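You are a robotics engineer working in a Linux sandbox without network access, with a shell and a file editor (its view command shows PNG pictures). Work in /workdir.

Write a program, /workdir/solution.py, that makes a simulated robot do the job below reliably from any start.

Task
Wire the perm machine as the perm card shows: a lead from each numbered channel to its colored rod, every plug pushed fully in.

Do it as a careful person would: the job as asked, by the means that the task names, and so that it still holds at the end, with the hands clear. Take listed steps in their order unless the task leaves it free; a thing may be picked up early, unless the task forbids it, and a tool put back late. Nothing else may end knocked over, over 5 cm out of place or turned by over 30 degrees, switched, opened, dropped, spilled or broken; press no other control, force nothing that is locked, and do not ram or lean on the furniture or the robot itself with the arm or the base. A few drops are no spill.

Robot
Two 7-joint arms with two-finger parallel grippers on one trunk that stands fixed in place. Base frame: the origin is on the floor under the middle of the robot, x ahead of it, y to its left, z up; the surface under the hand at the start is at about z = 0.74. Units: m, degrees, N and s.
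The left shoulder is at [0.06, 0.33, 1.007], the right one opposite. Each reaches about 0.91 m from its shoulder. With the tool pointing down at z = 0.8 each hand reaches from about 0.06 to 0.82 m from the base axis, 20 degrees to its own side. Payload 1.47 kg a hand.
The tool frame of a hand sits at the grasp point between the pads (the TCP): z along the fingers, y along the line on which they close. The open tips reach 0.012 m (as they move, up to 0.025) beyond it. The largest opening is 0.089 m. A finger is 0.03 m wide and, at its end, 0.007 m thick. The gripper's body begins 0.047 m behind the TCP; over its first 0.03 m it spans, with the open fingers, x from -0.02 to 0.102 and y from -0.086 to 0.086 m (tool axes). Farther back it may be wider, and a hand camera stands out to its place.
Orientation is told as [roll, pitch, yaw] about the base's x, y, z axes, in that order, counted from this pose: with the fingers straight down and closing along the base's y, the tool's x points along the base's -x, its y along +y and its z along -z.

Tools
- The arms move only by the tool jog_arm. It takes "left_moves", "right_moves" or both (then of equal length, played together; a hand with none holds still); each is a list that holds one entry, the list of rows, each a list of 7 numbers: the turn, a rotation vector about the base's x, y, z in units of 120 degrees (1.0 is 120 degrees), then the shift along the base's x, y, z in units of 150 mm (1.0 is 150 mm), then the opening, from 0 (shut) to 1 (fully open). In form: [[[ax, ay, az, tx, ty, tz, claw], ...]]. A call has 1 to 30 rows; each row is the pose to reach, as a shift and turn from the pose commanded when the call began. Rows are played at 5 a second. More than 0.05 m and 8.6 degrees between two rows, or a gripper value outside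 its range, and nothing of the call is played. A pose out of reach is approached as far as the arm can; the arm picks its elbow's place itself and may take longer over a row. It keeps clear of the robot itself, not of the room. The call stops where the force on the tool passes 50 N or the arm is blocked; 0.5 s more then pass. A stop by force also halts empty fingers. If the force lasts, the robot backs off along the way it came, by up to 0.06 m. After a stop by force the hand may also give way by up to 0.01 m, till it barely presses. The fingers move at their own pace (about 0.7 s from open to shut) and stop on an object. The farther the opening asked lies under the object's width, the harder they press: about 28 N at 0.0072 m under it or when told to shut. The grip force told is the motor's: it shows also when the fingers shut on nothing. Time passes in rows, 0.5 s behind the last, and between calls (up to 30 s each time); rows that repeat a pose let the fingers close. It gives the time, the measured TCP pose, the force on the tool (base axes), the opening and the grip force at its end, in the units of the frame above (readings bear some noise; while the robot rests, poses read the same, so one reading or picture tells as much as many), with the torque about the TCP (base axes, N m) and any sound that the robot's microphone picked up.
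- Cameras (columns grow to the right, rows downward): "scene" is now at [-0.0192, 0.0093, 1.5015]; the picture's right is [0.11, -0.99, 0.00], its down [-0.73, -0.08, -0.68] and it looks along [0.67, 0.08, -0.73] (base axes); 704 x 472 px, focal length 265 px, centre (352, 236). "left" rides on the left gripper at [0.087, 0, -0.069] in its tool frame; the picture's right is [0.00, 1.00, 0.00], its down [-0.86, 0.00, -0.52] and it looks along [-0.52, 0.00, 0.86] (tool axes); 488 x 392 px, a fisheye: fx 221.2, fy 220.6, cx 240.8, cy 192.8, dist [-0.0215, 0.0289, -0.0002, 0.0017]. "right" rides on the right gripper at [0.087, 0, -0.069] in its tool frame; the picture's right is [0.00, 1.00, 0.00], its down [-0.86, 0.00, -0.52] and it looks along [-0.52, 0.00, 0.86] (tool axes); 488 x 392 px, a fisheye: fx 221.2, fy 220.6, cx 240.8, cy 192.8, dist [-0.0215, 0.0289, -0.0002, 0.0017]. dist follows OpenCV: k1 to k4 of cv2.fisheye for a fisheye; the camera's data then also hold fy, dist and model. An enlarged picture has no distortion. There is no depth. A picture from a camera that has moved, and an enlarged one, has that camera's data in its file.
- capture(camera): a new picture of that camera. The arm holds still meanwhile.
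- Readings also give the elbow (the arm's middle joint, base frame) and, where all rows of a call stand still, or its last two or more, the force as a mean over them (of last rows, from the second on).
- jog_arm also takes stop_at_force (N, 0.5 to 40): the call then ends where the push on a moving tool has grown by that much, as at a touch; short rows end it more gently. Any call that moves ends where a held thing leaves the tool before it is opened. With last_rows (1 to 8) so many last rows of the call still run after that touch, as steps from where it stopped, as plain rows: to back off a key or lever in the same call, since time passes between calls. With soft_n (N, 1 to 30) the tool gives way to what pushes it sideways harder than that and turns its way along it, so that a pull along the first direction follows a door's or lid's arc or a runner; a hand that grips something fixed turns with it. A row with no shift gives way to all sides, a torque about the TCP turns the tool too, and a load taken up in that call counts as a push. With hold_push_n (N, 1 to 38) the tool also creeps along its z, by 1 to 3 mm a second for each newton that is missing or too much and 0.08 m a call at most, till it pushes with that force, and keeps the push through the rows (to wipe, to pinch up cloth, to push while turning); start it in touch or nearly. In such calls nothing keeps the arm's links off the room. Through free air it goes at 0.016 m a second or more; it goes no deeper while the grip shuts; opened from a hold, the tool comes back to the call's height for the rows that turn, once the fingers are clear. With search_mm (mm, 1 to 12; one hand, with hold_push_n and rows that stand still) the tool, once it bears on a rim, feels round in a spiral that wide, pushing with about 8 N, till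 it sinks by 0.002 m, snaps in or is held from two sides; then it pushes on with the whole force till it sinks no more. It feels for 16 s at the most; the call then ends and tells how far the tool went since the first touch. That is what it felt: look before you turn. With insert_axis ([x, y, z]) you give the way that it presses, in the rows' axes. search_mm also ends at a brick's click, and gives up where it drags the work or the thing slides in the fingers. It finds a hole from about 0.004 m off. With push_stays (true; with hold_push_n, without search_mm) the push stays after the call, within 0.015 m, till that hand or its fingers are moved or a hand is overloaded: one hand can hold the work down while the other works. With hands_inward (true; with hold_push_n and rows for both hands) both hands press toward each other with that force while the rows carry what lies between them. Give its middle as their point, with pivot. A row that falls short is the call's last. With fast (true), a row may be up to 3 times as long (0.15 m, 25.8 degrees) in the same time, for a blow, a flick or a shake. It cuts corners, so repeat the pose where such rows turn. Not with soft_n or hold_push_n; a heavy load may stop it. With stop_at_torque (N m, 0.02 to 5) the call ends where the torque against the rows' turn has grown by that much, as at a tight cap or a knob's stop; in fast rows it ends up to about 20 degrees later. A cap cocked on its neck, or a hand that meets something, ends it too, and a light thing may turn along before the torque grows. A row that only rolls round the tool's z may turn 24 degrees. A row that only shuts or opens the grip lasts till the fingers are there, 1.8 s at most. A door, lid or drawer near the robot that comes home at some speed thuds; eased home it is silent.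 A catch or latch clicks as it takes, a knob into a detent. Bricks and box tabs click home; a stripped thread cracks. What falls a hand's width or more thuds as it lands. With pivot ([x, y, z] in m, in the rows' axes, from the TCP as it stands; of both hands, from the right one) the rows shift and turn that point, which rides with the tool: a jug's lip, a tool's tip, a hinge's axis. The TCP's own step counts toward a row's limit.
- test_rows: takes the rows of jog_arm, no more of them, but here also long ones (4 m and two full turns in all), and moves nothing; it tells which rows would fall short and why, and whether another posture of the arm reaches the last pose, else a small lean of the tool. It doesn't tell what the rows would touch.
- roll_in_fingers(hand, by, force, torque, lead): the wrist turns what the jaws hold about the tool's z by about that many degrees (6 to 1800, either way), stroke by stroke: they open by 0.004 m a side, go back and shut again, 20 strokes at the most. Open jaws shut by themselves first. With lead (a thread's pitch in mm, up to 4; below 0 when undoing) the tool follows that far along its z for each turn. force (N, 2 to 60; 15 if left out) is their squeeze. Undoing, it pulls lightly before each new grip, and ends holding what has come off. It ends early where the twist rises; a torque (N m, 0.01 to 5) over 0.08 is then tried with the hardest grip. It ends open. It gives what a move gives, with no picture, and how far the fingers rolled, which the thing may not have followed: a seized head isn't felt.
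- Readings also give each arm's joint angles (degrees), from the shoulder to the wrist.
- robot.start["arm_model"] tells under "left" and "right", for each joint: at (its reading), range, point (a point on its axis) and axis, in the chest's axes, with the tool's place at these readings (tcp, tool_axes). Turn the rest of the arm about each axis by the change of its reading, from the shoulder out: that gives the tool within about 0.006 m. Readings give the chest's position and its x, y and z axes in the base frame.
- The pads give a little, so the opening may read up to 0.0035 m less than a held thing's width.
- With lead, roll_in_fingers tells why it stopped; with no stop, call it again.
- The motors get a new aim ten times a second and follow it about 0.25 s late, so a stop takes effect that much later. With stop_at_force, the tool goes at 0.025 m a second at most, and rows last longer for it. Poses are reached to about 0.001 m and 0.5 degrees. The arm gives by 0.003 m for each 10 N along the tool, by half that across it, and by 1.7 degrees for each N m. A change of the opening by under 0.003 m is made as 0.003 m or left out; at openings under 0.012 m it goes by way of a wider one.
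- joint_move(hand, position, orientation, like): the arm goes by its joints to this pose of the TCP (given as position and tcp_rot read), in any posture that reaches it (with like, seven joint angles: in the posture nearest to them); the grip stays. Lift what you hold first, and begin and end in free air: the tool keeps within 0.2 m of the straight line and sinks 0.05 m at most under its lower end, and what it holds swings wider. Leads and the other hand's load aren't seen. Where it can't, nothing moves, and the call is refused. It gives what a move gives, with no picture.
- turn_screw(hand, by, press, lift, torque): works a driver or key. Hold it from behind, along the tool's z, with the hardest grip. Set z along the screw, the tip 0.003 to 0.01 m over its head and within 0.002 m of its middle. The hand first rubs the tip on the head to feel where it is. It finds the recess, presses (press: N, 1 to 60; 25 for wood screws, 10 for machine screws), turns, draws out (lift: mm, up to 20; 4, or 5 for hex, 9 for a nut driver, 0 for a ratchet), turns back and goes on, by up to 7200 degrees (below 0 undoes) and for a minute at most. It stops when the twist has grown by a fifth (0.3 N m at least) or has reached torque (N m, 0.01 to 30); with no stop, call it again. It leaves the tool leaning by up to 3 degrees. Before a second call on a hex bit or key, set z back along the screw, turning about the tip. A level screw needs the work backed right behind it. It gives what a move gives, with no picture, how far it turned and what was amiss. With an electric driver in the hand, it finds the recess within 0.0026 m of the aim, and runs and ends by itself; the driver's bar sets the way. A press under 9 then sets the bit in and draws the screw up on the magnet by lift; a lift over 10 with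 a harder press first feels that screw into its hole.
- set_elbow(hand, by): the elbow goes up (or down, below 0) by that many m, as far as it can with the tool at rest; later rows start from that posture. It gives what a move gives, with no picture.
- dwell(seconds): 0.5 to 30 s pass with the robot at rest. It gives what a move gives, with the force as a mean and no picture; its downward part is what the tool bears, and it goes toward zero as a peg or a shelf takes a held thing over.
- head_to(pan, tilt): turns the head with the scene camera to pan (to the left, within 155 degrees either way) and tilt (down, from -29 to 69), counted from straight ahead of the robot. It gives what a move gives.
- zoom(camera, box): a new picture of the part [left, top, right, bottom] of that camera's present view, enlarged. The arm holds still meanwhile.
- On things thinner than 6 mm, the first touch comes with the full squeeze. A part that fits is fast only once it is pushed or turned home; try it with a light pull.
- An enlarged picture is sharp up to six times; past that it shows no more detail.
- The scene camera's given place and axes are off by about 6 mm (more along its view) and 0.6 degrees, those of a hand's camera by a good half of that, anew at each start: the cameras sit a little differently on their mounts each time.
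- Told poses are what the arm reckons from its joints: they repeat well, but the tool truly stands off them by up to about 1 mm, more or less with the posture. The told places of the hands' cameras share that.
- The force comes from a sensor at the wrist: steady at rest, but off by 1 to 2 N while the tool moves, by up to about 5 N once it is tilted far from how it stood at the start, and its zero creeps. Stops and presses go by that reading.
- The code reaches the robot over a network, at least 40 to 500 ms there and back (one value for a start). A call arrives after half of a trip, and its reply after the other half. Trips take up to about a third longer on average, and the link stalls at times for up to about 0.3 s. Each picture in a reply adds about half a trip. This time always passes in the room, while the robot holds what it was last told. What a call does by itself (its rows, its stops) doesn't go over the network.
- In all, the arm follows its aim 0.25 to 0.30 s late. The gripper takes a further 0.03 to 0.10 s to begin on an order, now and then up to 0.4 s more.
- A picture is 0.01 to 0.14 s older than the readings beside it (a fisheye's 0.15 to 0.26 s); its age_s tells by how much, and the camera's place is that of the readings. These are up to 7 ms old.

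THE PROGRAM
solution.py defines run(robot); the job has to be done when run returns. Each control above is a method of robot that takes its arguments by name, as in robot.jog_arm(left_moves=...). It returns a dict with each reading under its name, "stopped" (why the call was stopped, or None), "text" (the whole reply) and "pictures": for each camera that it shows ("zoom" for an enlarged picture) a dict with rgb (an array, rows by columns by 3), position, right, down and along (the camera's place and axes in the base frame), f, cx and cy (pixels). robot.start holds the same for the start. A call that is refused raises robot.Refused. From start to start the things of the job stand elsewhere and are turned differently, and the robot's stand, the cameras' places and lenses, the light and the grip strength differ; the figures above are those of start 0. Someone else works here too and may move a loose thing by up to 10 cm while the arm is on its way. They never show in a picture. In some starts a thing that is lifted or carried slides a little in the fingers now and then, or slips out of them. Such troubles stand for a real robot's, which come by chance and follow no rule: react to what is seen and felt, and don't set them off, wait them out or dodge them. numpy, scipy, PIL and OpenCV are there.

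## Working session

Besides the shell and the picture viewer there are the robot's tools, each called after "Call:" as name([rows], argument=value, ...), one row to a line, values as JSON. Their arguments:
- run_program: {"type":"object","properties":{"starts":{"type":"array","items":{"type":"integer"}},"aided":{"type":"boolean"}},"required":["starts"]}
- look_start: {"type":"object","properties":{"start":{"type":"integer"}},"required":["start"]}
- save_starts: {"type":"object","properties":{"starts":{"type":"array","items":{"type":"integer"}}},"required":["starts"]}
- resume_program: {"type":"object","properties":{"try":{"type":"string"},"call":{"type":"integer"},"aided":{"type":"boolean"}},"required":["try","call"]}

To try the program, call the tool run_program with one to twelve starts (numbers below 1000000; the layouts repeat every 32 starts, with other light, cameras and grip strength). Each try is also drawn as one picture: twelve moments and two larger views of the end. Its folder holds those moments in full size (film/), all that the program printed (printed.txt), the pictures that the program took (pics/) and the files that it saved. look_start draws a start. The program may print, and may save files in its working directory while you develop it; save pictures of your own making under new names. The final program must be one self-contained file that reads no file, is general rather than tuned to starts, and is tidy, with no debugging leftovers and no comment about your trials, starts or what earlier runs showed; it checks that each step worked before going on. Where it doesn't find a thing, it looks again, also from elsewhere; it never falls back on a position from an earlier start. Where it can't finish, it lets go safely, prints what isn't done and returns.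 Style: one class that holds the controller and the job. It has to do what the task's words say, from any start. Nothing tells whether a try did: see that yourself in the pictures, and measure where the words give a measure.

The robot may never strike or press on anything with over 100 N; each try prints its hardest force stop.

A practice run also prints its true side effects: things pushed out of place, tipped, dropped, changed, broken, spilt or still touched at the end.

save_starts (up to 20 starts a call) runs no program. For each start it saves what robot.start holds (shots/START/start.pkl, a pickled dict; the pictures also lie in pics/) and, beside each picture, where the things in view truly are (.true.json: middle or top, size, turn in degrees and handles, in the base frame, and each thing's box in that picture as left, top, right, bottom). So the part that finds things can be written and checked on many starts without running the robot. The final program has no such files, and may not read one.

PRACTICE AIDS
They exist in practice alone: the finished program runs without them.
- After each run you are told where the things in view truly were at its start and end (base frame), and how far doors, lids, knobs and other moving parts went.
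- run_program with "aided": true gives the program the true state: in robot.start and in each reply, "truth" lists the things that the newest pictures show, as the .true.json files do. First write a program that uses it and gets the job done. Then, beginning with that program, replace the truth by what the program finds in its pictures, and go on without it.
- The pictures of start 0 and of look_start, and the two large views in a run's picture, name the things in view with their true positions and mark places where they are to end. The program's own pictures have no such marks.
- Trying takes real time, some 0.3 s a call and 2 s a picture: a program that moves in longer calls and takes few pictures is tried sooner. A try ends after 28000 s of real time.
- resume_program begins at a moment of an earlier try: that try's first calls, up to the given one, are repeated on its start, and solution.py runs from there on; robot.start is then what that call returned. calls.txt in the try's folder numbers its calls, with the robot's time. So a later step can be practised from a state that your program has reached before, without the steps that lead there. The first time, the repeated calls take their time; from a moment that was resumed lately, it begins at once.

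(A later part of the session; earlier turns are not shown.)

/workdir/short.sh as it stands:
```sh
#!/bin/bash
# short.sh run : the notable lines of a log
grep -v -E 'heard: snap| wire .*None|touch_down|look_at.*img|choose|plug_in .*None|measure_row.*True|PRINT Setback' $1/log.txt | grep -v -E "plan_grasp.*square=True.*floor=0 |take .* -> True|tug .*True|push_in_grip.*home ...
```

Call:
run_program(starts=[1,3,12,0])

```text
start 1: the program ran to its end; ended at 916 s after 599 calls; force stops 0; side effects: none; picture: runs/024_start1/film.png
truly, at the start (base frame, m): perm lead middle [0.333, 0.107, 0.742]; perm lead plug middle [0.354, 0.411, 0.747], turned 149.0 degrees; perm lead plug middle [0.315, -0.199, 0.747], turned 9.0 degrees; perm lead middle [0.355, 0.198, 0.743]; perm lead plug middle [0.393, 0.505, 0.747], turned 155.0 degrees; perm lead plug middle [0.308, -0.107, 0.747], turned 10.0 degrees; perm lead middle [0.415, 0.08, 0.742]; perm lead plug middle [0.426, 0.391, 0.747], turned 160.0 degrees; perm lead plug middle [0.406, -0.23, 0.747], turned 17.0 degrees; perm lead middle [0.559, 0.207, 0.742]; perm lead plug middle [0.55, 0.517, 0.747], turned 162.0 degrees; perm lead plug middle [0.582, -0.103, 0.747], turned 168.0 degrees; perm lead middle [0.459, 0.085, 0.743]; perm lead plug middle [0.478, 0.393, 0.747], turned -101.0 degrees; perm lead plug middle [0.46, -0.225, 0.747], turned 160.0 degrees; perm lead middle [0.483, 0.179, 0.743]
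truly, at the end (base frame, m): perm lead middle [0.479, 0.204, 0.762]; perm lead plug middle [0.596, 0.425, 0.78], turned -78.0 degrees; perm lead plug middle [0.596, -0.015, 0.78], turned 86.0 degrees; perm lead middle [0.477, 0.049, 0.758]; perm lead plug middle [0.596, 0.265, 0.78], turned 81.0 degrees; perm lead plug middle [0.596, -0.175, 0.78], turned 91.0 degrees; perm lead middle [0.461, 0.217, 0.755]; perm lead plug middle [0.596, 0.385, 0.78], turned 50.0 degrees; perm lead plug middle [0.596, 0.065, 0.78], turned 143.0 degrees; perm lead middle [0.489, 0.105, 0.756]; perm lead plug middle [0.596, 0.225, 0.78], turned 82.0 degrees; perm lead plug middle [0.596, -0.055, 0.78], turned 117.0 degrees; perm lead middle [0.463, 0.032, 0.754]; perm lead plug middle [0.596, 0.185, 0.78], turned 81.0 degrees; perm lead plug middle [0.596, -0.135, 0.78], turned -92.0 degrees; perm lead middle [0.496, 0.117, 0.754]

start 3: the program ran to its end; ended at 1184 s after 815 calls; force stops 0; side effects: none; picture: runs/024_start3/film.png
truly, at the start (base frame, m): perm lead middle [0.315, 0.047, 0.742]; perm lead plug middle [0.336, 0.357, 0.747], turned 24.0 degrees; perm lead plug middle [0.293, -0.263, 0.747], turned 15.0 degrees; perm lead middle [0.283, -0.042, 0.742]; perm lead plug middle [0.301, 0.269, 0.747], turned 157.0 degrees; perm lead plug middle [0.265, -0.352, 0.747], turned 15.0 degrees; perm lead middle [0.344, -0.105, 0.742]; perm lead plug middle [0.354, 0.205, 0.747], turned 160.0 degrees; perm lead plug middle [0.334, -0.416, 0.747], turned 17.0 degrees; perm lead middle [0.45, 0.02, 0.743]; perm lead plug middle [0.509, 0.324, 0.747], turned 11.0 degrees; perm lead plug middle [0.319, -0.248, 0.747], turned 138.0 degrees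; perm lead middle [0.41, -0.115, 0.742]; perm lead plug middle [0.415, 0.196, 0.747], turned 54.0 degrees; perm lead plug middle [0.405, -0.425, 0.747], turned 158.0 degrees; perm lead middle [0.55, -0.162, 0.742]
truly, at the end (base frame, m): perm lead middle [0.431, -0.157, 0.759]; perm lead plug middle [0.546, 0.065, 0.78], turned -60.0 degrees; perm lead plug middle [0.546, -0.375, 0.78], turned 150.0 degrees; perm lead middle [0.43, 0.006, 0.758]; perm lead plug middle [0.546, 0.225, 0.78], turned -87.0 degrees; perm lead plug middle [0.546, -0.215, 0.78], turned 112.0 degrees; perm lead middle [0.405, 0.026, 0.754]; perm lead plug middle [0.546, 0.185, 0.78], turned 51.0 degrees; perm lead plug middle [0.546, -0.135, 0.78], turned 111.0 degrees; perm lead middle [0.458, -0.18, 0.755]; perm lead plug middle [0.546, 0.025, 0.78], turned -21.0 degrees; perm lead plug middle [0.546, -0.255, 0.78], turned -152.0 degrees; perm lead middle [0.421, -0.162, 0.753]; perm lead plug middle [0.546, -0.015, 0.78], turned -93.0 degrees; perm lead plug middle [0.546, -0.335, 0.78], turned 112.0 degrees; perm lead middle [0.445, -0.081, 0.76]

start 12: the program ran to its end; ended at 1446 s after 989 calls; force stops 0; side effects: wperm pluga on the floor; wperm plugb on the floor; wperm pluga on the floor; wperm plugb is still touched; picture: runs/024_start12/film.png
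truly, at the start (base frame, m): perm lead middle [0.327, 0.081, 0.742]; perm lead plug middle [0.318, 0.39, 0.747], turned 161.0 degrees; perm lead plug middle [0.344, -0.229, 0.747], turned 21.0 degrees; perm lead middle [0.362, 0.253, 0.743]; perm lead plug middle [0.373, 0.554, 0.747], turned 22.0 degrees; perm lead plug middle [0.262, -0.025, 0.747], turned -175.0 degrees; perm lead middle [0.41, 0.17, 0.742]; perm lead plug middle [0.409, 0.481, 0.747], turned 162.0 degrees; perm lead plug middle [0.412, -0.141, 0.747], turned 19.0 degrees; perm lead middle [0.528, 0.199, 0.742]; perm lead plug middle [0.475, 0.503, 0.747], turned 158.0 degrees; perm lead plug middle [0.58, -0.107, 0.747], turned 127.0 degrees; perm lead middle [0.468, 0.09, 0.742]; perm lead plug middle [0.471, 0.401, 0.747], turned 39.0 degrees; perm lead plug middle [0.464, -0.221, 0.747], turned 160.0 degrees; perm lead middle [0.499, 0.212, 0.744]
truly, at the end (base frame, m): perm lead middle [0.453, 0.229, 0.756]; perm lead plug middle [0.596, 0.385, 0.78], turned 22.0 degrees; perm lead plug middle [0.595, 0.064, 0.78], turned -45.0 degrees; perm lead middle [0.331, 0.426, 0.005]; perm lead plug middle [0.15, 0.422, 0.008], turned 29.0 degrees; perm lead plug middle [0.243, 0.588, 0.008], turned 64.0 degrees; perm lead middle [0.453, 0.03, 0.755]; perm lead plug middle [0.596, 0.185, 0.78], turned 19.0 degrees; perm lead plug middle [0.596, -0.135, 0.78], turned 100.0 degrees; perm lead middle [0.478, 0.125, 0.76]; perm lead plug middle [0.596, 0.345, 0.78], turned -90.0 degrees; perm lead plug middle [0.596, -0.095, 0.78], turned -90.0 degrees; perm lead middle [0.451, 0.142, 0.753]; perm lead plug middle [0.596, 0.305, 0.78], turned 18.0 degrees; perm lead plug middle [0.596, 0.025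, 0.78], turned 167.0 degrees; perm lead middle [0.491, 0.079, 0.754]

start 0: the program ran to its end; ended at 1542 s after 987 calls; force stops 0; side effects: none; picture: runs/024_start0/film.png
truly, at the start (base frame, m): perm lead middle [0.515, 0.022, 0.744]; perm lead plug middle [0.491, 0.314, 0.747], turned -9.0 degrees; perm lead plug middle [0.583, -0.268, 0.747], turned 158.0 degrees; perm lead middle [0.464, 0.204, 0.742]; perm lead plug middle [0.445, 0.514, 0.747], turned 164.0 degrees; perm lead plug middle [0.486, -0.106, 0.747], turned 22.0 degrees; perm lead middle [0.524, 0.065, 0.742]; perm lead plug middle [0.509, 0.373, 0.747], turned 168.0 degrees; perm lead plug middle [0.539, -0.242, 0.747], turned 30.0 degrees; perm lead middle [0.51, 0.163, 0.744]; perm lead plug middle [0.483, 0.472, 0.747], turned 165.0 degrees; perm lead plug middle [0.541, -0.145, 0.747], turned 174.0 degrees; perm lead middle [0.689, 0.227, 0.743]; perm lead plug middle [0.683, 0.538, 0.747], turned 25.0 degrees; perm lead plug middle [0.677, -0.08, 0.747], turned -113.0 degrees; perm lead middle [0.592, 0.206, 0.742]
truly, at the end (base frame, m): perm lead middle [0.554, 0.031, 0.755]; perm lead plug middle [0.696, 0.185, 0.78], turned -30.0 degrees; perm lead plug middle [0.696, -0.135, 0.78], turned 142.0 degrees; perm lead middle [0.396, 0.215, 0.742]; perm lead plug middle [0.445, 0.514, 0.747], turned 170.0 degrees; perm lead plug middle [0.444, -0.063, 0.747], turned -157.0 degrees; perm lead middle [0.553, 0.18, 0.754]; perm lead plug middle [0.695, 0.384, 0.78], turned 27.0 degrees; perm lead plug middle [0.669, 0.072, 0.749], turned 11.0 degrees; perm lead middle [0.42, 0.099, 0.697]; perm lead plug middle [0.559, 0.304, 0.748], turned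 179.0 degrees; perm lead plug middle [0.334, 0.037, 0.48], turned -135.0 degrees; perm lead middle [0.57, 0.135, 0.753]; perm lead plug middle [0.696, -0.055, 0.78], turned 139.0 degrees; perm lead middle [0.58, 0.125, 0.754]; perm lead plug middle [0.696, 0.345, 0.78], turned -62.0 degrees
```

```bash
cd /workdir; sed -i 's/0.0137/0.013[67]/g' short.sh; ./short.sh runs/024_start12 150 | grep -v -E "push left|push right|push_from_behind|force .*grip|standing_out|started|snapped|gauge" | sed "s/{'left': //; s/'right': //" | head -90
```

```text
== 41 t38.4 survey 14 0.576 [20, 7, 9, 6, 10, 9, 7] [np.float64(0.18), np.float64(0.25), np.float64(-0.24), np.float64(0.15), np.float64(-0.07), np.fl
41-41 t38.4 plan_grasp  -> None
50-54 t91.7 lay_down [right (0.4067,-0.3341,0.7400)] -> {place=(0.4067,-0.3341) heading=-89.1}
41-54 t91.7 drag [right {place=(0.5867,-0.2848) heading=-89.26}] -> None
== 63 t94.5 survey 14 0.576 [25, 7, 8, 11, 14, 8, 7] [np.float64(0.18), np.float64(-0.24), np.float64(0.15), np.float64(-0.07), np.float64(0.19), np.f
65-65 t103.5 plan_grasp  -> {square=False behind=0.0105 floor=0.004 roll=0 heading=78.8 opening=0.021 depth=0.003}
63-69 t111.0 take [left {place=(0.5060,0.2772) heading=75.83}] -> False w 0.0136
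69-73 t119.8 lay_down [left] -> {place=(0.3490,0.2861) heading=89.79}
== 82 t122.6 survey 14 0.576 [16, 9, 6, 10, 8, 9, 7] [np.float64(0.18), np.float64(-0.24), np.float64(0.15), np.float64(-0.07), np.float64(-0.2), np.f
91-91 t143.3 plan_grasp  -> {square=False behind=0.0105 floor=0 roll=10 heading=-79.16 opening=0.021 depth=0.004022}
89-97 t154.2 take [right {place=(0.5766,-0.1061) heading=-78.76}] -> False w 0.014
97-101 t163.4 lay_down [right] -> {place=(0.3628,-0.0339) heading=-89.1}
103-103 t164.8 plan_grasp  -> {square=False behind=0.018 floor=0 roll=0 heading=-107.6 opening=0.018 depth=0.007}
101-107 t172.8 take [right {place=(0.3628,-0.0339) heading=-89.1}] -> False w 0.0136
107-111 t180.7 lay_down [right] -> {place=(0.3628,-0.0339) heading=-89.1}
82-111 t180.7 wire [{plugs={{place=(0.4764,0.5057) heading=90.39} {place=(0.5766,-0.1061) heading=-78.76}} doubt=16.34} {5 3}] SETBACK a plug could no
111-115 t188.2 lay_down [left] -> {place=(0.4447,0.4758) heading=89.79}
== 129 t198.2 survey 14 0.576 [8, 7, 17, 21, 9, 11, 8] [np.float64(-0.24), np.float64(0.15), np.float64(-0.07), np.float64(-0.17), np.float64(-0.2), n
== 198 t277.5 survey 12 0.576 [10, 9, 12, 10, 10, 8] [np.float64(-0.17), np.float64(-0.24), np.float64(-0.07), np.float64(-0.2), np.float64(-0.2), np.
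200-200 t287.3 plan_grasp  -> {square=False behind=0.0105 floor=0.004 roll=0 heading=87.85 opening=0.021 depth=0.003}
198-204 t295.2 take [left {place=(0.4734,0.4029) heading=92.4}] -> False w 0.0136
204-208 t303.1 lay_down [left] -> {place=(0.4796,0.4557) heading=89.79}
== 217 t306.1 survey 12 0.576 [9, 9, 11, 9, 11, 8] [np.float64(-0.17), np.float64(-0.24), np.float64(-0.11), np.float64(-0.2), np.float64(-0.2), np.fl
219-219 t317.9 plan_grasp  -> {square=False behind=0.0105 floor=0.004 roll=0 heading=90.48 opening=0.021 depth=0.003}
217-223 t325.5 take [left {place=(0.4805,0.4554) heading=83.87}] -> False w 0.0136
223-227 t333.2 lay_down [left] -> {place=(0.4395,0.4258) heading=89.79}
== 236 t336.1 survey 12 0.576 [11, 9, 10, 13, 10, 8] [np.float64(-0.17), np.float64(-0.24), np.float64(-0.2), np.float64(-0.15), np.float64(-0.2), np.
238-238 t345.5 plan_grasp  -> {square=False behind=0.0105 floor=0.004 roll=0 heading=108.4 opening=0.021 depth=0.003}
236-242 t353.4 take [left {place=(0.4399,0.4281) heading=100.1}] -> False w 0.0136
242-246 t361.1 lay_down [left] -> {place=(0.4796,0.4557) heading=89.79}
== 255 t363.9 survey 12 0.576 [7, 9, 10, 10, 10, 9] [np.float64(-0.17), np.float64(-0.24), np.float64(-0.11), np.float64(-0.2), np.float64(-0.2), np.f
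== 326 t445.5 survey 10 0.576 [7, 8, 11, 14, 8] [np.float64(-0.12), np.float64(-0.24), np.float64(-0.2), np.float64(-0.2), np.float64(-0.27)] {'left':
335-335 t464.4 plan_grasp  -> {square=False behind=-0.018 floor=0 roll=0 heading=-104.1 opening=0.021 depth=0.007}
333-339 t471.9 take [right {place=(0.3901,-0.0749) heading=-106.8}] -> False w 0.0136
339-343 t479.9 lay_down [right] -> {place=(0.3628,-0.0339) heading=-89.1}
== 405 t539.0 survey 7 0.576 [11, 15, 8] [np.float64(-0.2), np.float64(-0.2), np.float64(-0.27)] {2, 3, 5}, {1, 3, 4}}
   ** 413 ['heard: thud, thud']
414-418 t586.0 lay_down [left (0.4101,0.5859,0.7400)] -> {place=(0.4101,0.5859) heading=89.79}
405-418 t586.0 drag [left {place=(0.3753,0.5581) heading=84.06}] -> None
   ** 419 ['heard: thud, thud']
== 427 t588.8 survey 4 0.576 [7, 11] [np.float64(-0.3), np.float64(-0.2)] {2, 3, 5}, {1, 3, 4}}
== 493 t662.8 survey 2 0.576 [9] [np.float64(-0.3)] {2, 3, 5, 6}, {1, 3, 4, 5}}
500-502 t680.4 look_at [right {place=(0.2614,-0.2247) heading=-112.1}] SETBACK a plug was not where the head had seen it
500-502 t680.4 take [right {place=(0.2614,-0.2247) heading=-112.1}] SETBACK a plug was not where the head had seen it
493-502 t680.4 wire [{plugs={{place=(0.3064,0.3799) heading=75.16} {place=(0.2614,-0.2247) heading=-112.1}} doubt=8.785} {1 0}] SETBACK a plug was not
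502-506 t689.0 lay_down [left] -> {place=(0.3392,0.3562) heading=89.79}
== 520 t698.9 survey 2 0.576 [9] [np.float64(-0.27)] {2, 3, 5, 6}, {1, 3, 4, 5}}
527-529 t716.8 look_at [right {place=(0.2611,-0.2268) heading=-112.4}] SETBACK a plug was not where the head had seen it
527-529 t716.8 take [right {place=(0.2611,-0.2268) heading=-112.4}] SETBACK a plug was not where the head had seen it
520-529 t716.8 wire [{plugs={{place=(0.3408,0.3632) heading=71.95} {place=(0.2611,-0.2268) heading=-112.4}} doubt=8.811} {1 0}] SETBACK a plug was not
529-533 t725.6 lay_down [left] -> {place=(0.3042,0.3563) heading=89.79}
== 547 t736.2 survey 2 0.576 [10] [np.float64(-0.31)] {2, 3, 5, 6}, {1, 3, 4, 5}}
556-560 t780.9 lay_down [left (0.4101,0.5859,0.7400)] -> {place=(0.4101,0.5859) heading=89.79}
547-560 t780.9 drag [left {place=(0.3054,0.3619) heading=77.93}] -> None
== 569 t783.8 survey 2 0.576 [13] [np.float64(-0.2)] {2, 3, 5, 6}, {1, 3, 4, 5}}
611-616 t847.1 push_in_grip [right ] -> missed
645-663 t917.0 search  -> []
== 663 t917.0 survey 0 0.576 [] [] {1, 2, 3, 5, 6}, {0, 1, 3, 4, 5}}
670-688 t961.1 search  -> []
== 688 t961.1 survey 0 0.576 [] [] {1, 2, 3, 5, 6}, {0, 1, 3, 4, 5}}
695-713 t1002.6 search  -> []
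== 713 t1002.6 survey 0 0.576 [] [] {1, 2, 3, 5, 6}, {0, 1, 3, 4, 5}}
720-738 t1044.6 search  -> []
== 738 t1044.6 survey 0 0.576 [] [] {1, 2, 3, 5, 6}, {0, 1, 3, 4, 5}}
745-763 t1082.4 search  -> []
== 763 t1082.4 survey 0 0.576 [] [] {1, 2, 3, 5, 6}, {0, 1, 3, 4, 5}}
770-788 t1120.7 search  -> []
== 788 t1120.7 survey 0 0.576 [] [] {1, 2, 3, 5, 6}, {0, 1, 3, 4, 5}}
795-813 t1161.8 search  -> []
== 813 t1161.8 survey 0 0.576 [] [] {1, 2, 3, 5, 6}, {0, 1, 3, 4, 5}}
820-839 t1204.9 search  -> []
== 839 t1204.9 survey 0 0.576 [] [] {1, 2, 3, 5, 6}, {0, 1, 3, 4, 5}}
846-864 t1247.4 search  -> []
== 864 t1247.4 survey 0 0.576 [] [] {1, 2, 3, 5, 6}, {0, 1, 3, 4, 5}}
871-889 t1290.3 search  -> []
== 889 t1290.3 survey 0 0.576 [] [] {1, 2, 3, 5, 6}, {0, 1, 3, 4, 5}}
896-914 t1329.2 search  -> []
== 914 t1329.2 survey 0 0.576 [] [] {1, 2, 3, 5, 6}, {0, 1, 3, 4, 5}}
921-939 t1368.9 search  -> []
== 939 t1368.9 survey 0 0.576 [] [] {1, 2, 3, 5, 6}, {0, 1, 3, 4, 5}}
946-964 t1407.1 search  -> []
== 964 t1407.1 survey 0 0.576 [] [] {1, 2, 3, 5, 6}, {0, 1, 3, 4, 5}}
971-989 t1446.2 search  -> []
== 989 t1446.2 survey 0 0.576 [] [] {1, 2, 3, 5, 6}, {0, 1, 3, 4, 5}}
PRINT Not done: channel 5 is not wired to rod 7 from the left.
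PRINT Not done: channel 1 is not wired to rod 3 from the left.
END {1, 2, 3, 5, 6}, {0, 1, 3, 4, 5}} elbow -0.359 j1 -31.8 rows [array([0.6112, 0.425 , 0.6103, 0.1846]), array([ 0.6042,  0.0636, 
```

```bash
cd /workdir && wc -l src/*.py && cat src/00_head.py src/10_motion.py src/20_pictures.py
```

```text
  164 src/00_head.py
  132 src/10_motion.py
   84 src/20_pictures.py
  201 src/30_equipment.py
  205 src/40_table.py
  157 src/50_grasp.py
  158 src/60_wire.py
  178 src/70_job.py
    4 src/90_tail.py
 1283 total
"""Wire the perm machine: one lead from each channel to the rod that the perm card names.

The left hand serves the channels and the right hand the rods. For each lead both hands
take a plug, prove with a light tug that the two belong together, and push them home.
"""
from contextlib import suppress
from functools import cache
from itertools import product
from types import SimpleNamespace as Record

import cv2
import numpy as np
from scipy import ndimage
from scipy.optimize import least_squares, linear_sum_assignment
from scipy.spatial.transform import Rotation

HANDS = ("left", "right")
OTHER = {"left": "right", "right": "left"}
OUTWARD = {"left": 1.0, "right": -1.0}
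UP = np.array([0.0, 0.0, 1.0])
TOOL_DOWN = np.diag([-1.0, 1.0, -1.0])
POSTURE = [-15, -25, 0, 120, 0, 85, -105]   # joint angles with the elbow up and the wrist far from its stops

# Sizes of the equipment and the hands, in m.
TABLE = 0.74
JACKS = 7
JACK_HEIGHT = 0.04
MACHINE_HEIGHT = 0.12
PLUG_RADIUS = 0.007
SHOULDER = 0.014        # from the middle of a plug's body to either end of the body
TAIL = 0.024            # from the middle of a plug's body to where the cord begins
PIN = 0.010
CORD = 0.004
FULL_OPENING = 0.0888
LOOSE_OPENING = 0.021   # clears a plug, but not much more
FINGER_HALF = 0.015
FINGER_END = 0.007
FINGER_TIP = 0.0255     # beyond the TCP, near the opening that holds a plug
HAND_BACK = 0.022       # the gripper's body stands out this far on the side away from the camera
HAND_CAMERA = np.array([0.087, 0.0, -0.069])


class PermWiring:
    """The controller and the job."""

    class Setback(Exception):
        """A step did not work; the job goes on from a fresh look at the table."""

    def __init__(self, robot):
        self.robot = robot
        self.reply = robot.start
        self.aim = {hand: self.pose(hand) for hand in HANDS}
        self.opening = {hand: self.width(hand) for hand in HANDS}
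        self.held = dict.fromkeys(HANDS)
        self.last_held = dict.fromkeys(HANDS)
        self.mount = {camera: np.zeros(6) for camera in HANDS + ("scene",)}
        self.rows = {}
        self.rod_of = []
        self.seated = {hand: set() for hand in HANDS}
        self.proud = set()
        self.jack_error = {hand: np.zeros(3) for hand in HANDS}
        self.table = None
        self.cord_length = None
        self.strangers = []
        self.troubles = []
        self.idle = 0

    # ------------------------------------------------------------------ geometry

    @staticmethod
    def way(heading):
        """The level unit vector of a heading in degrees."""
        return np.array([np.cos(np.radians(heading)), np.sin(np.radians(heading)), 0.0])

    @staticmethod
    def heading(vector):
        return float(np.degrees(np.arctan2(vector[1], vector[0])))

    @staticmethod
    def wrap(angle):
        return (angle + 180.0) % 360.0 - 180.0

    @staticmethod
    def turn(vector):
        """The matrix of a rotation vector in degrees."""
        return Rotation.from_rotvec(vector, degrees=True).as_matrix()

    @staticmethod
    def turn_between(start, end):
        return Rotation.from_matrix(end @ start.T).as_rotvec(degrees=True)

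    def tool(self, heading, roll=0.0):
        """Tool axes for a plug that points along a heading: fingers down, camera over the cord."""
        return self.turn(self.way(heading) * roll) @ self.turn(UP * heading) @ TOOL_DOWN

    @staticmethod
    @cache
    def hand_points(opening):
        """Points on the hull of the hand, in tool axes."""
        pad, knuckle = opening / 2, 0.053 + 0.42 * opening
        # Each part runs from one cross-section (x from, x to, y from, y to, z) to another.
        parts = [((-FINGER_HALF, FINGER_HALF, pad, pad + FINGER_END, FINGER_TIP),
                  (-FINGER_HALF, FINGER_HALF, pad, pad + FINGER_END, -0.015)),
                 ((-0.012, 0.012, pad, pad + 0.013, 0.010), (-0.015, 0.015, pad, pad + 0.018, -0.021)),
                 ((-0.009, 0.009, pad, pad + 0.018, -0.018), (-0.009, 0.009, 0.03, knuckle, -0.042)),
                 ((-0.009, 0.009, 0.03, knuckle, -0.042), (-0.009, 0.009, 0.03, 0.052, -0.075)),
                 ((-HAND_BACK, HAND_BACK, 0.0, 0.051, -0.047), (-0.030, 0.030, 0.0, 0.051, -0.10)),
                 ((-0.030, 0.030, 0.0, 0.051, -0.10), (-0.038, 0.038, 0.0, 0.046, -0.15)),
                 ((0.070, 0.102, 0.0, 0.014, -0.055), (0.070, 0.102, 0.0, 0.014, -0.095))]
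        grid = np.array(list(product(np.linspace(0, 1, 5), repeat=3)))
        u, v, t = grid[(np.abs(grid - 0.5) == 0.5).sum(1) >= 2].T
        points = []
        for near, far in parts:
            x0, x1, y0, y1, z = np.outer(near, 1 - t) + np.outer(far, t)
            points.append(np.column_stack([x0 + (x1 - x0) * u, y0 + (y1 - y0) * v, z]))
        points = np.vstack(points)
        return np.vstack([points, points * [1, -1, 1]])

    def blocks(self):
        """The machine, the rack and the seated plugs as boxes: origin, axes, low corner, high corner."""
        for hand, row in self.rows.items():
            axes = self.turn(UP * row.heading)
            half = np.linalg.norm(row.jacks[0] - row.jacks[-1]) / 2
            if hand == "left":
                parts = [(0.0, 0.2, half + 0.036, MACHINE_HEIGHT - JACK_HEIGHT)]
            else:
                parts = [(0.0, 0.15, half + 0.015, 0.015), (-0.004, 0.15, half + 0.024, 0.012 - JACK_HEIGHT)]
            for front, back, side, top in parts:
                yield row.middle, axes, (front, -side, -JACK_HEIGHT), (back, side, top)
            for k in self.seated[hand]:
                yield row.jacks[k], axes, (-SHOULDER - TAIL, -PLUG_RADIUS, -PLUG_RADIUS), (0, PLUG_RADIUS, PLUG_RADIUS)

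    def room(self, place, axes, opening):
        """How far a hand in this pose keeps from the blocks."""
        points, least = place + self.hand_points(round(opening, 3)) @ axes.T, np.inf
        for origin, frame, low, high in self.blocks():
            local = (points - origin) @ frame
            gaps = np.maximum(low - local, local - high)
            least = min(least, (np.linalg.norm(np.maximum(gaps, 0), axis=1) + np.minimum(gaps.max(1), 0)).min())
        return least

    def bench(self, back=0.0, left=0.0):
        """A point on the table, measured from midway between the two rows of jacks."""
        middle, heading = (self.rows["left"].middle + self.rows["right"].middle) / 2, self.rows["left"].heading
        return np.append(middle[:2], TABLE) - self.way(heading) * back + self.way(heading + 90) * left

    def on_bench(self, points):
        """The back and left measures of points, as bench() takes them."""
        local = (points - self.bench()) @ self.turn(UP * self.rows["left"].heading)
        return -local[..., 0], local[..., 1]

    def burial(self, points, jacks=None):
        """How deep points lie within the area that cords wired to some jacks (by hand), or to all, hang over."""
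        back, left = self.on_bench(points)
        depth = 0.25 - back
        for hand in HANDS:
            served = self.rows[hand].jacks[list(jacks[hand] if jacks else range(JACKS))]
            edge = (self.on_bench(served)[1] * OUTWARD[hand]).max() + 0.04 - 0.8 * np.maximum(back - 0.1, 0)
            depth = np.minimum(depth, edge - left * OUTWARD[hand])
        return depth

    def across(self, hand):
        """The heading along the rows toward a hand's own side."""
        return self.rows[hand].heading + 90 * OUTWARD[hand]

    # ------------------------------------------------------------------ motion

    def pose(self, hand):
        turned = Rotation.from_euler("xyz", self.reply[hand + "_tcp_rot"], degrees=True)
        return np.array(self.reply[hand + "_position"], float), turned.as_matrix() @ TOOL_DOWN

    def force(self, hand):
        return np.array(self.reply[hand + "_ft_force"], float)

    def width(self, hand):
        return float(self.reply[hand + "_gripper_width"])

    def moves(self, paths):
        """The rows that take each hand through a list of poses."""
        moves = {}
        for hand, path in paths.items():
            place, axes = self.aim[hand]
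            claw = float(np.clip(self.opening[hand] / FULL_OPENING, 0, 1))
            moves[hand + "_moves"] = [[[*map(float, self.turn_between(axes, r) / 120),
                                        *map(float, (p - place) / 0.15), claw] for p, r in path]]
        return moves

    def play(self, paths, **options):
        """One call of jog_arm; tells whether it ran to its end."""
        self.reply = self.robot.jog_arm(**self.moves(paths), **options)
        for hand, path in paths.items():
            if self.reply["stopped"]:
                line = [pose for leg in zip([self.aim[hand], *path], path)
                        for pose in self.between(*leg, np.linspace(0, 1, 9))]
                self.aim[hand] = min(line, key=lambda pose: sum(self.deviation(hand, pose) / [0.001, 0.5]))
                if not self.arrived(hand, self.aim[hand]):
                    self.aim[hand] = self.pose(hand)
            else:
                self.aim[hand] = path[-1]
        for hand in HANDS:
            if self.held[hand]:
                self.last_held[hand] = self.pose(hand)[0]
                if self.width(hand) < 0.009:
                    self.held[hand] = None
        return not self.reply["stopped"]

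    def between(self, start, end, shares):
        spin = self.turn_between(start[1], end[1])
        return [(start[0] + (end[0] - start[0]) * s, self.turn(spin * s) @ start[1]) for s in shares]

    def move(self, goals, step=0.04, rows=1, **options):
        """Take the hands along straight lines to their goals (place, axes)."""
        start = {hand: self.aim[hand] for hand in goals}
        for hand, (place, axes) in goals.items():
            rows = max(rows, np.linalg.norm(place - start[hand][0]) / step,
                       np.linalg.norm(self.turn_between(start[hand][1], axes)) / 7.0)
        shares = np.linspace(0, 1, int(np.ceil(rows)) + 1)[1:]
        return all(self.play({hand: self.between(start[hand], goal, shares[first:first + 30])
                              for hand, goal in goals.items()}, **options) for first in range(0, len(shares), 30))

    def deviation(self, hand, goal):
        place, axes = self.pose(hand)
        return np.array([np.linalg.norm(place - goal[0]), np.linalg.norm(self.turn_between(axes, goal[1]))])

    def arrived(self, hand, goal):
        return all(self.deviation(hand, goal) < [0.002, 1.2])

    def go(self, goals, **options):
        """A move through free air that has to arrive."""
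        for _ in range(2):
            finished = self.move(goals, **options)
            if finished and not all(self.arrived(hand, goal) for hand, goal in goals.items()):
                self.move(goals, rows=3)
            goals = {hand: goal for hand, goal in goals.items() if not self.arrived(hand, goal)}
            self.aim.update({hand: self.pose(hand) for hand in goals})
            if not goals:
                return
            if not finished:
                break
        raise self.Setback(f"the {' and '.join(goals)} hand did not get where it was sent")

    def shifted(self, hand, shift):
        return self.aim[hand][0] + shift, self.aim[hand][1]

    def grip(self, hand, opening, shift=0.0):
        self.opening[hand] = opening
        self.play({hand: [self.shifted(hand, shift)] * 2})

    def line_is_free(self, hand, start, end):
        opening = max(self.opening[hand], self.width(hand))
        rooms = [self.room(*pose, opening) for pose in self.between(start, end, np.linspace(0, 1, 16))]
        return min(rooms) >= min(0.015, rooms[0], rooms[-1]) - 0.001

    def wrist(self, hand, axes):
        """A tool's heading, counted outward within the turn that the wrist can make."""
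        return (self.heading(-axes[:, 0]) * OUTWARD[hand] + 25) % 360 - 25

    def travel(self, goals, **options):
        """Go to the goals, rising first and sinking last where the equipment is in the way."""
        for hand, (place, axes) in goals.items():
            ends = [self.wrist(hand, r) for r in (self.aim[hand][1], axes)]
            if abs(ends[1] - ends[0]) > 170:
                halfway = np.append(self.aim[hand][0][:2], max(self.aim[hand][0][2], TABLE + 0.15))
                self.travel({hand: (halfway, self.tool(np.mean(ends) * OUTWARD[hand]))}, **options)
        for lift in np.arange(0, 0.2, 0.02):
            level = {hand: min(self.aim[hand][0][2], goal[0][2]) + lift for hand, goal in goals.items()}
            legs = {hand: [(np.append(p[:2], max(p[2], level[hand])), r) for p, r in (self.aim[hand], goal)]
                    for hand, goal in goals.items()}
            if all(self.line_is_free(hand, *leg) for hand, leg in legs.items()):
                break
        for stage in ({h: leg[0] for h, leg in legs.items()}, {h: leg[1] for h, leg in legs.items()}, goals):
            if any(np.linalg.norm(p - self.aim[h][0]) > 1e-4 or not np.allclose(r, self.aim[h][1], atol=1e-3)
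                   for h, (p, r) in stage.items()):
                self.go(stage, **options)

    def parking(self, hand):
        """A pose in which the arm does not hide the table from the head's camera."""
        return np.array([0.34, 0.02 + 0.42 * OUTWARD[hand], 1.1]), self.tool(90 * OUTWARD[hand])

    def park(self, hands=HANDS):
        """Raise the hands and take them out of the way by the joints, which also keeps the elbows in."""
        lifts = {hand: TABLE + 0.22 - self.aim[hand][0][2] for hand in hands}
        if max(lifts.values()) > 0.001:
            self.move({hand: self.shifted(hand, UP * lift - self.way(0) * 0.2 * lift * (self.aim[hand][0][0] > 0.45))
                       for hand, lift in lifts.items() if lift > 0})
        for hand in hands:
            goal = self.parking(hand)
            if self.arrived(hand, goal):
                continue
            angles = Rotation.from_matrix(goal[1] @ TOOL_DOWN).as_euler("xyz", degrees=True)
            try:
                self.reply = self.robot.joint_move(hand=hand, position=goal[0].tolist(),
                                                   orientation=angles.tolist(), like=POSTURE)
            except self.robot.Refused:
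                self.travel({hand: goal})
            self.aim[hand] = goal if self.arrived(hand, goal) else self.pose(hand)
    # ------------------------------------------------------------------ pictures

    def view(self, camera, picture):
        """A picture with its camera's place and axes (right, down, along) as they are told."""
        place = np.array(picture["position"], float)
        if camera in HANDS:
            tcp, axes = self.pose(camera)
            place = tcp + axes @ HAND_CAMERA
        return Record(camera=camera, rgb=picture["rgb"], f=picture["f"], place=place,
                      centre=np.array([picture["cx"], picture["cy"]]),
                      axes=np.column_stack([picture[name] for name in ("right", "down", "along")]))

    def zoom(self, camera, box):
        self.reply = {**self.reply, **self.robot.zoom(camera=camera, box=[int(edge) for edge in box])}
        return self.view(camera, self.reply["pictures"]["zoom"])

    def eye(self, view, mount=None):
        """The place and axes of a view's camera, corrected for how it sits on its mount."""
        mount = self.mount[view.camera] if mount is None else mount
        return view.place + view.axes @ mount[:3], view.axes @ self.turn(mount[3:])

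    def project(self, view, points, mount=None):
        place, axes = self.eye(view, mount)
        local = (points - place) @ axes
        return view.centre + view.f * local[..., :2] / np.maximum(local[..., 2:], 1e-3)

    def sheet(self, views, middle, right, down, size, grain):
        """Lay pictures on a plane; grain is the size of a pixel there."""
        columns, lines = (int(length / grain) | 1 for length in size)
        sheet = Record(right=right, down=down, grain=grain, eye=self.eye(views[0])[0],
                       origin=middle - (right * (columns - 1) + down * (lines - 1)) * grain / 2)
        points = self.point(sheet, np.dstack(np.meshgrid(np.arange(columns), np.arange(lines))))
        total, weights = np.zeros((lines, columns, 3), np.float32), np.zeros((lines, columns), np.float32)
        for view in views:
            pixels = np.float32(self.project(view, points) - 0.5)
            inside = np.minimum(pixels, np.array(view.rgb.shape[1::-1]) - 1 - pixels).min(2)
            weight = np.clip(inside, 0, 30) ** 2
            total += weight[..., None] * cv2.remap(np.float32(view.rgb), pixels, None, cv2.INTER_LINEAR)
            weights += weight
        sheet.seen, sheet.rgb = weights > 0, total / np.maximum(weights, 1e-6)[..., None]
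        return sheet

    def level_sheet(self, views, middle, heading, size, grain):
        """A view from above, with the heading pointing up."""
        return self.sheet(views, middle, self.way(heading - 90), -self.way(heading), size, grain)

    @staticmethod
    def point(sheet, pixels):
        pixels = np.asarray(pixels, float)
        return sheet.origin + sheet.grain * (pixels[..., :1] * sheet.right + pixels[..., 1:] * sheet.down)

    @staticmethod
    def pixel(sheet, points):
        offset = points - sheet.origin
        return np.stack([offset @ sheet.right, offset @ sheet.down], -1) / sheet.grain

    @staticmethod
    def sample(image, pixels):
        return ndimage.map_coordinates(image, [pixels[..., 1], pixels[..., 0]], order=1, mode="nearest")

    @staticmethod
    def around(image, radius):
        """The image as it is at twelve places on a circle round each pixel."""
        return np.array([cv2.warpAffine(image, np.float32([[1, 0, radius * np.cos(a)], [0, 1, radius * np.sin(a)]]),
                                        image.shape[::-1]) for a in np.arange(12) * np.pi / 6])

    def spots(self, image, radius, blur):
        """How much darker each pixel is than the darkest part of a circle round it."""
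        level = np.log(cv2.GaussianBlur(image, (0, 0), blur) + 10)
        return np.sort(self.around(level, radius), 0)[:4].mean(0) - level

    def scene_views(self, points, span=0.62):
        """Enlarged pictures from the head that together cover the points."""
        whole = self.view("scene", self.robot.capture(camera="scene")["pictures"]["scene"])
        frame = np.array(whole.rgb.shape[1::-1], float)
        pixels = np.clip(self.project(whole, points), 0, frame)
        tile = np.minimum(frame / frame[0] * whole.f * span, frame)
        low, high = pixels.min(0), pixels.max(0)
        counts = np.maximum(np.ceil((high - low - 0.08 * tile) / (0.92 * tile)), 1).astype(int)
        starts = [np.linspace(a, b - t, n) if n > 1 else [(a + b - t) / 2]
                  for a, b, t, n in zip(low, high, tile, counts)]
        corners = [np.clip(corner, 0, frame - tile) for corner in product(*starts)]
        return [self.zoom("scene", [*corner, *(corner + tile)]) for corner in corners]
```

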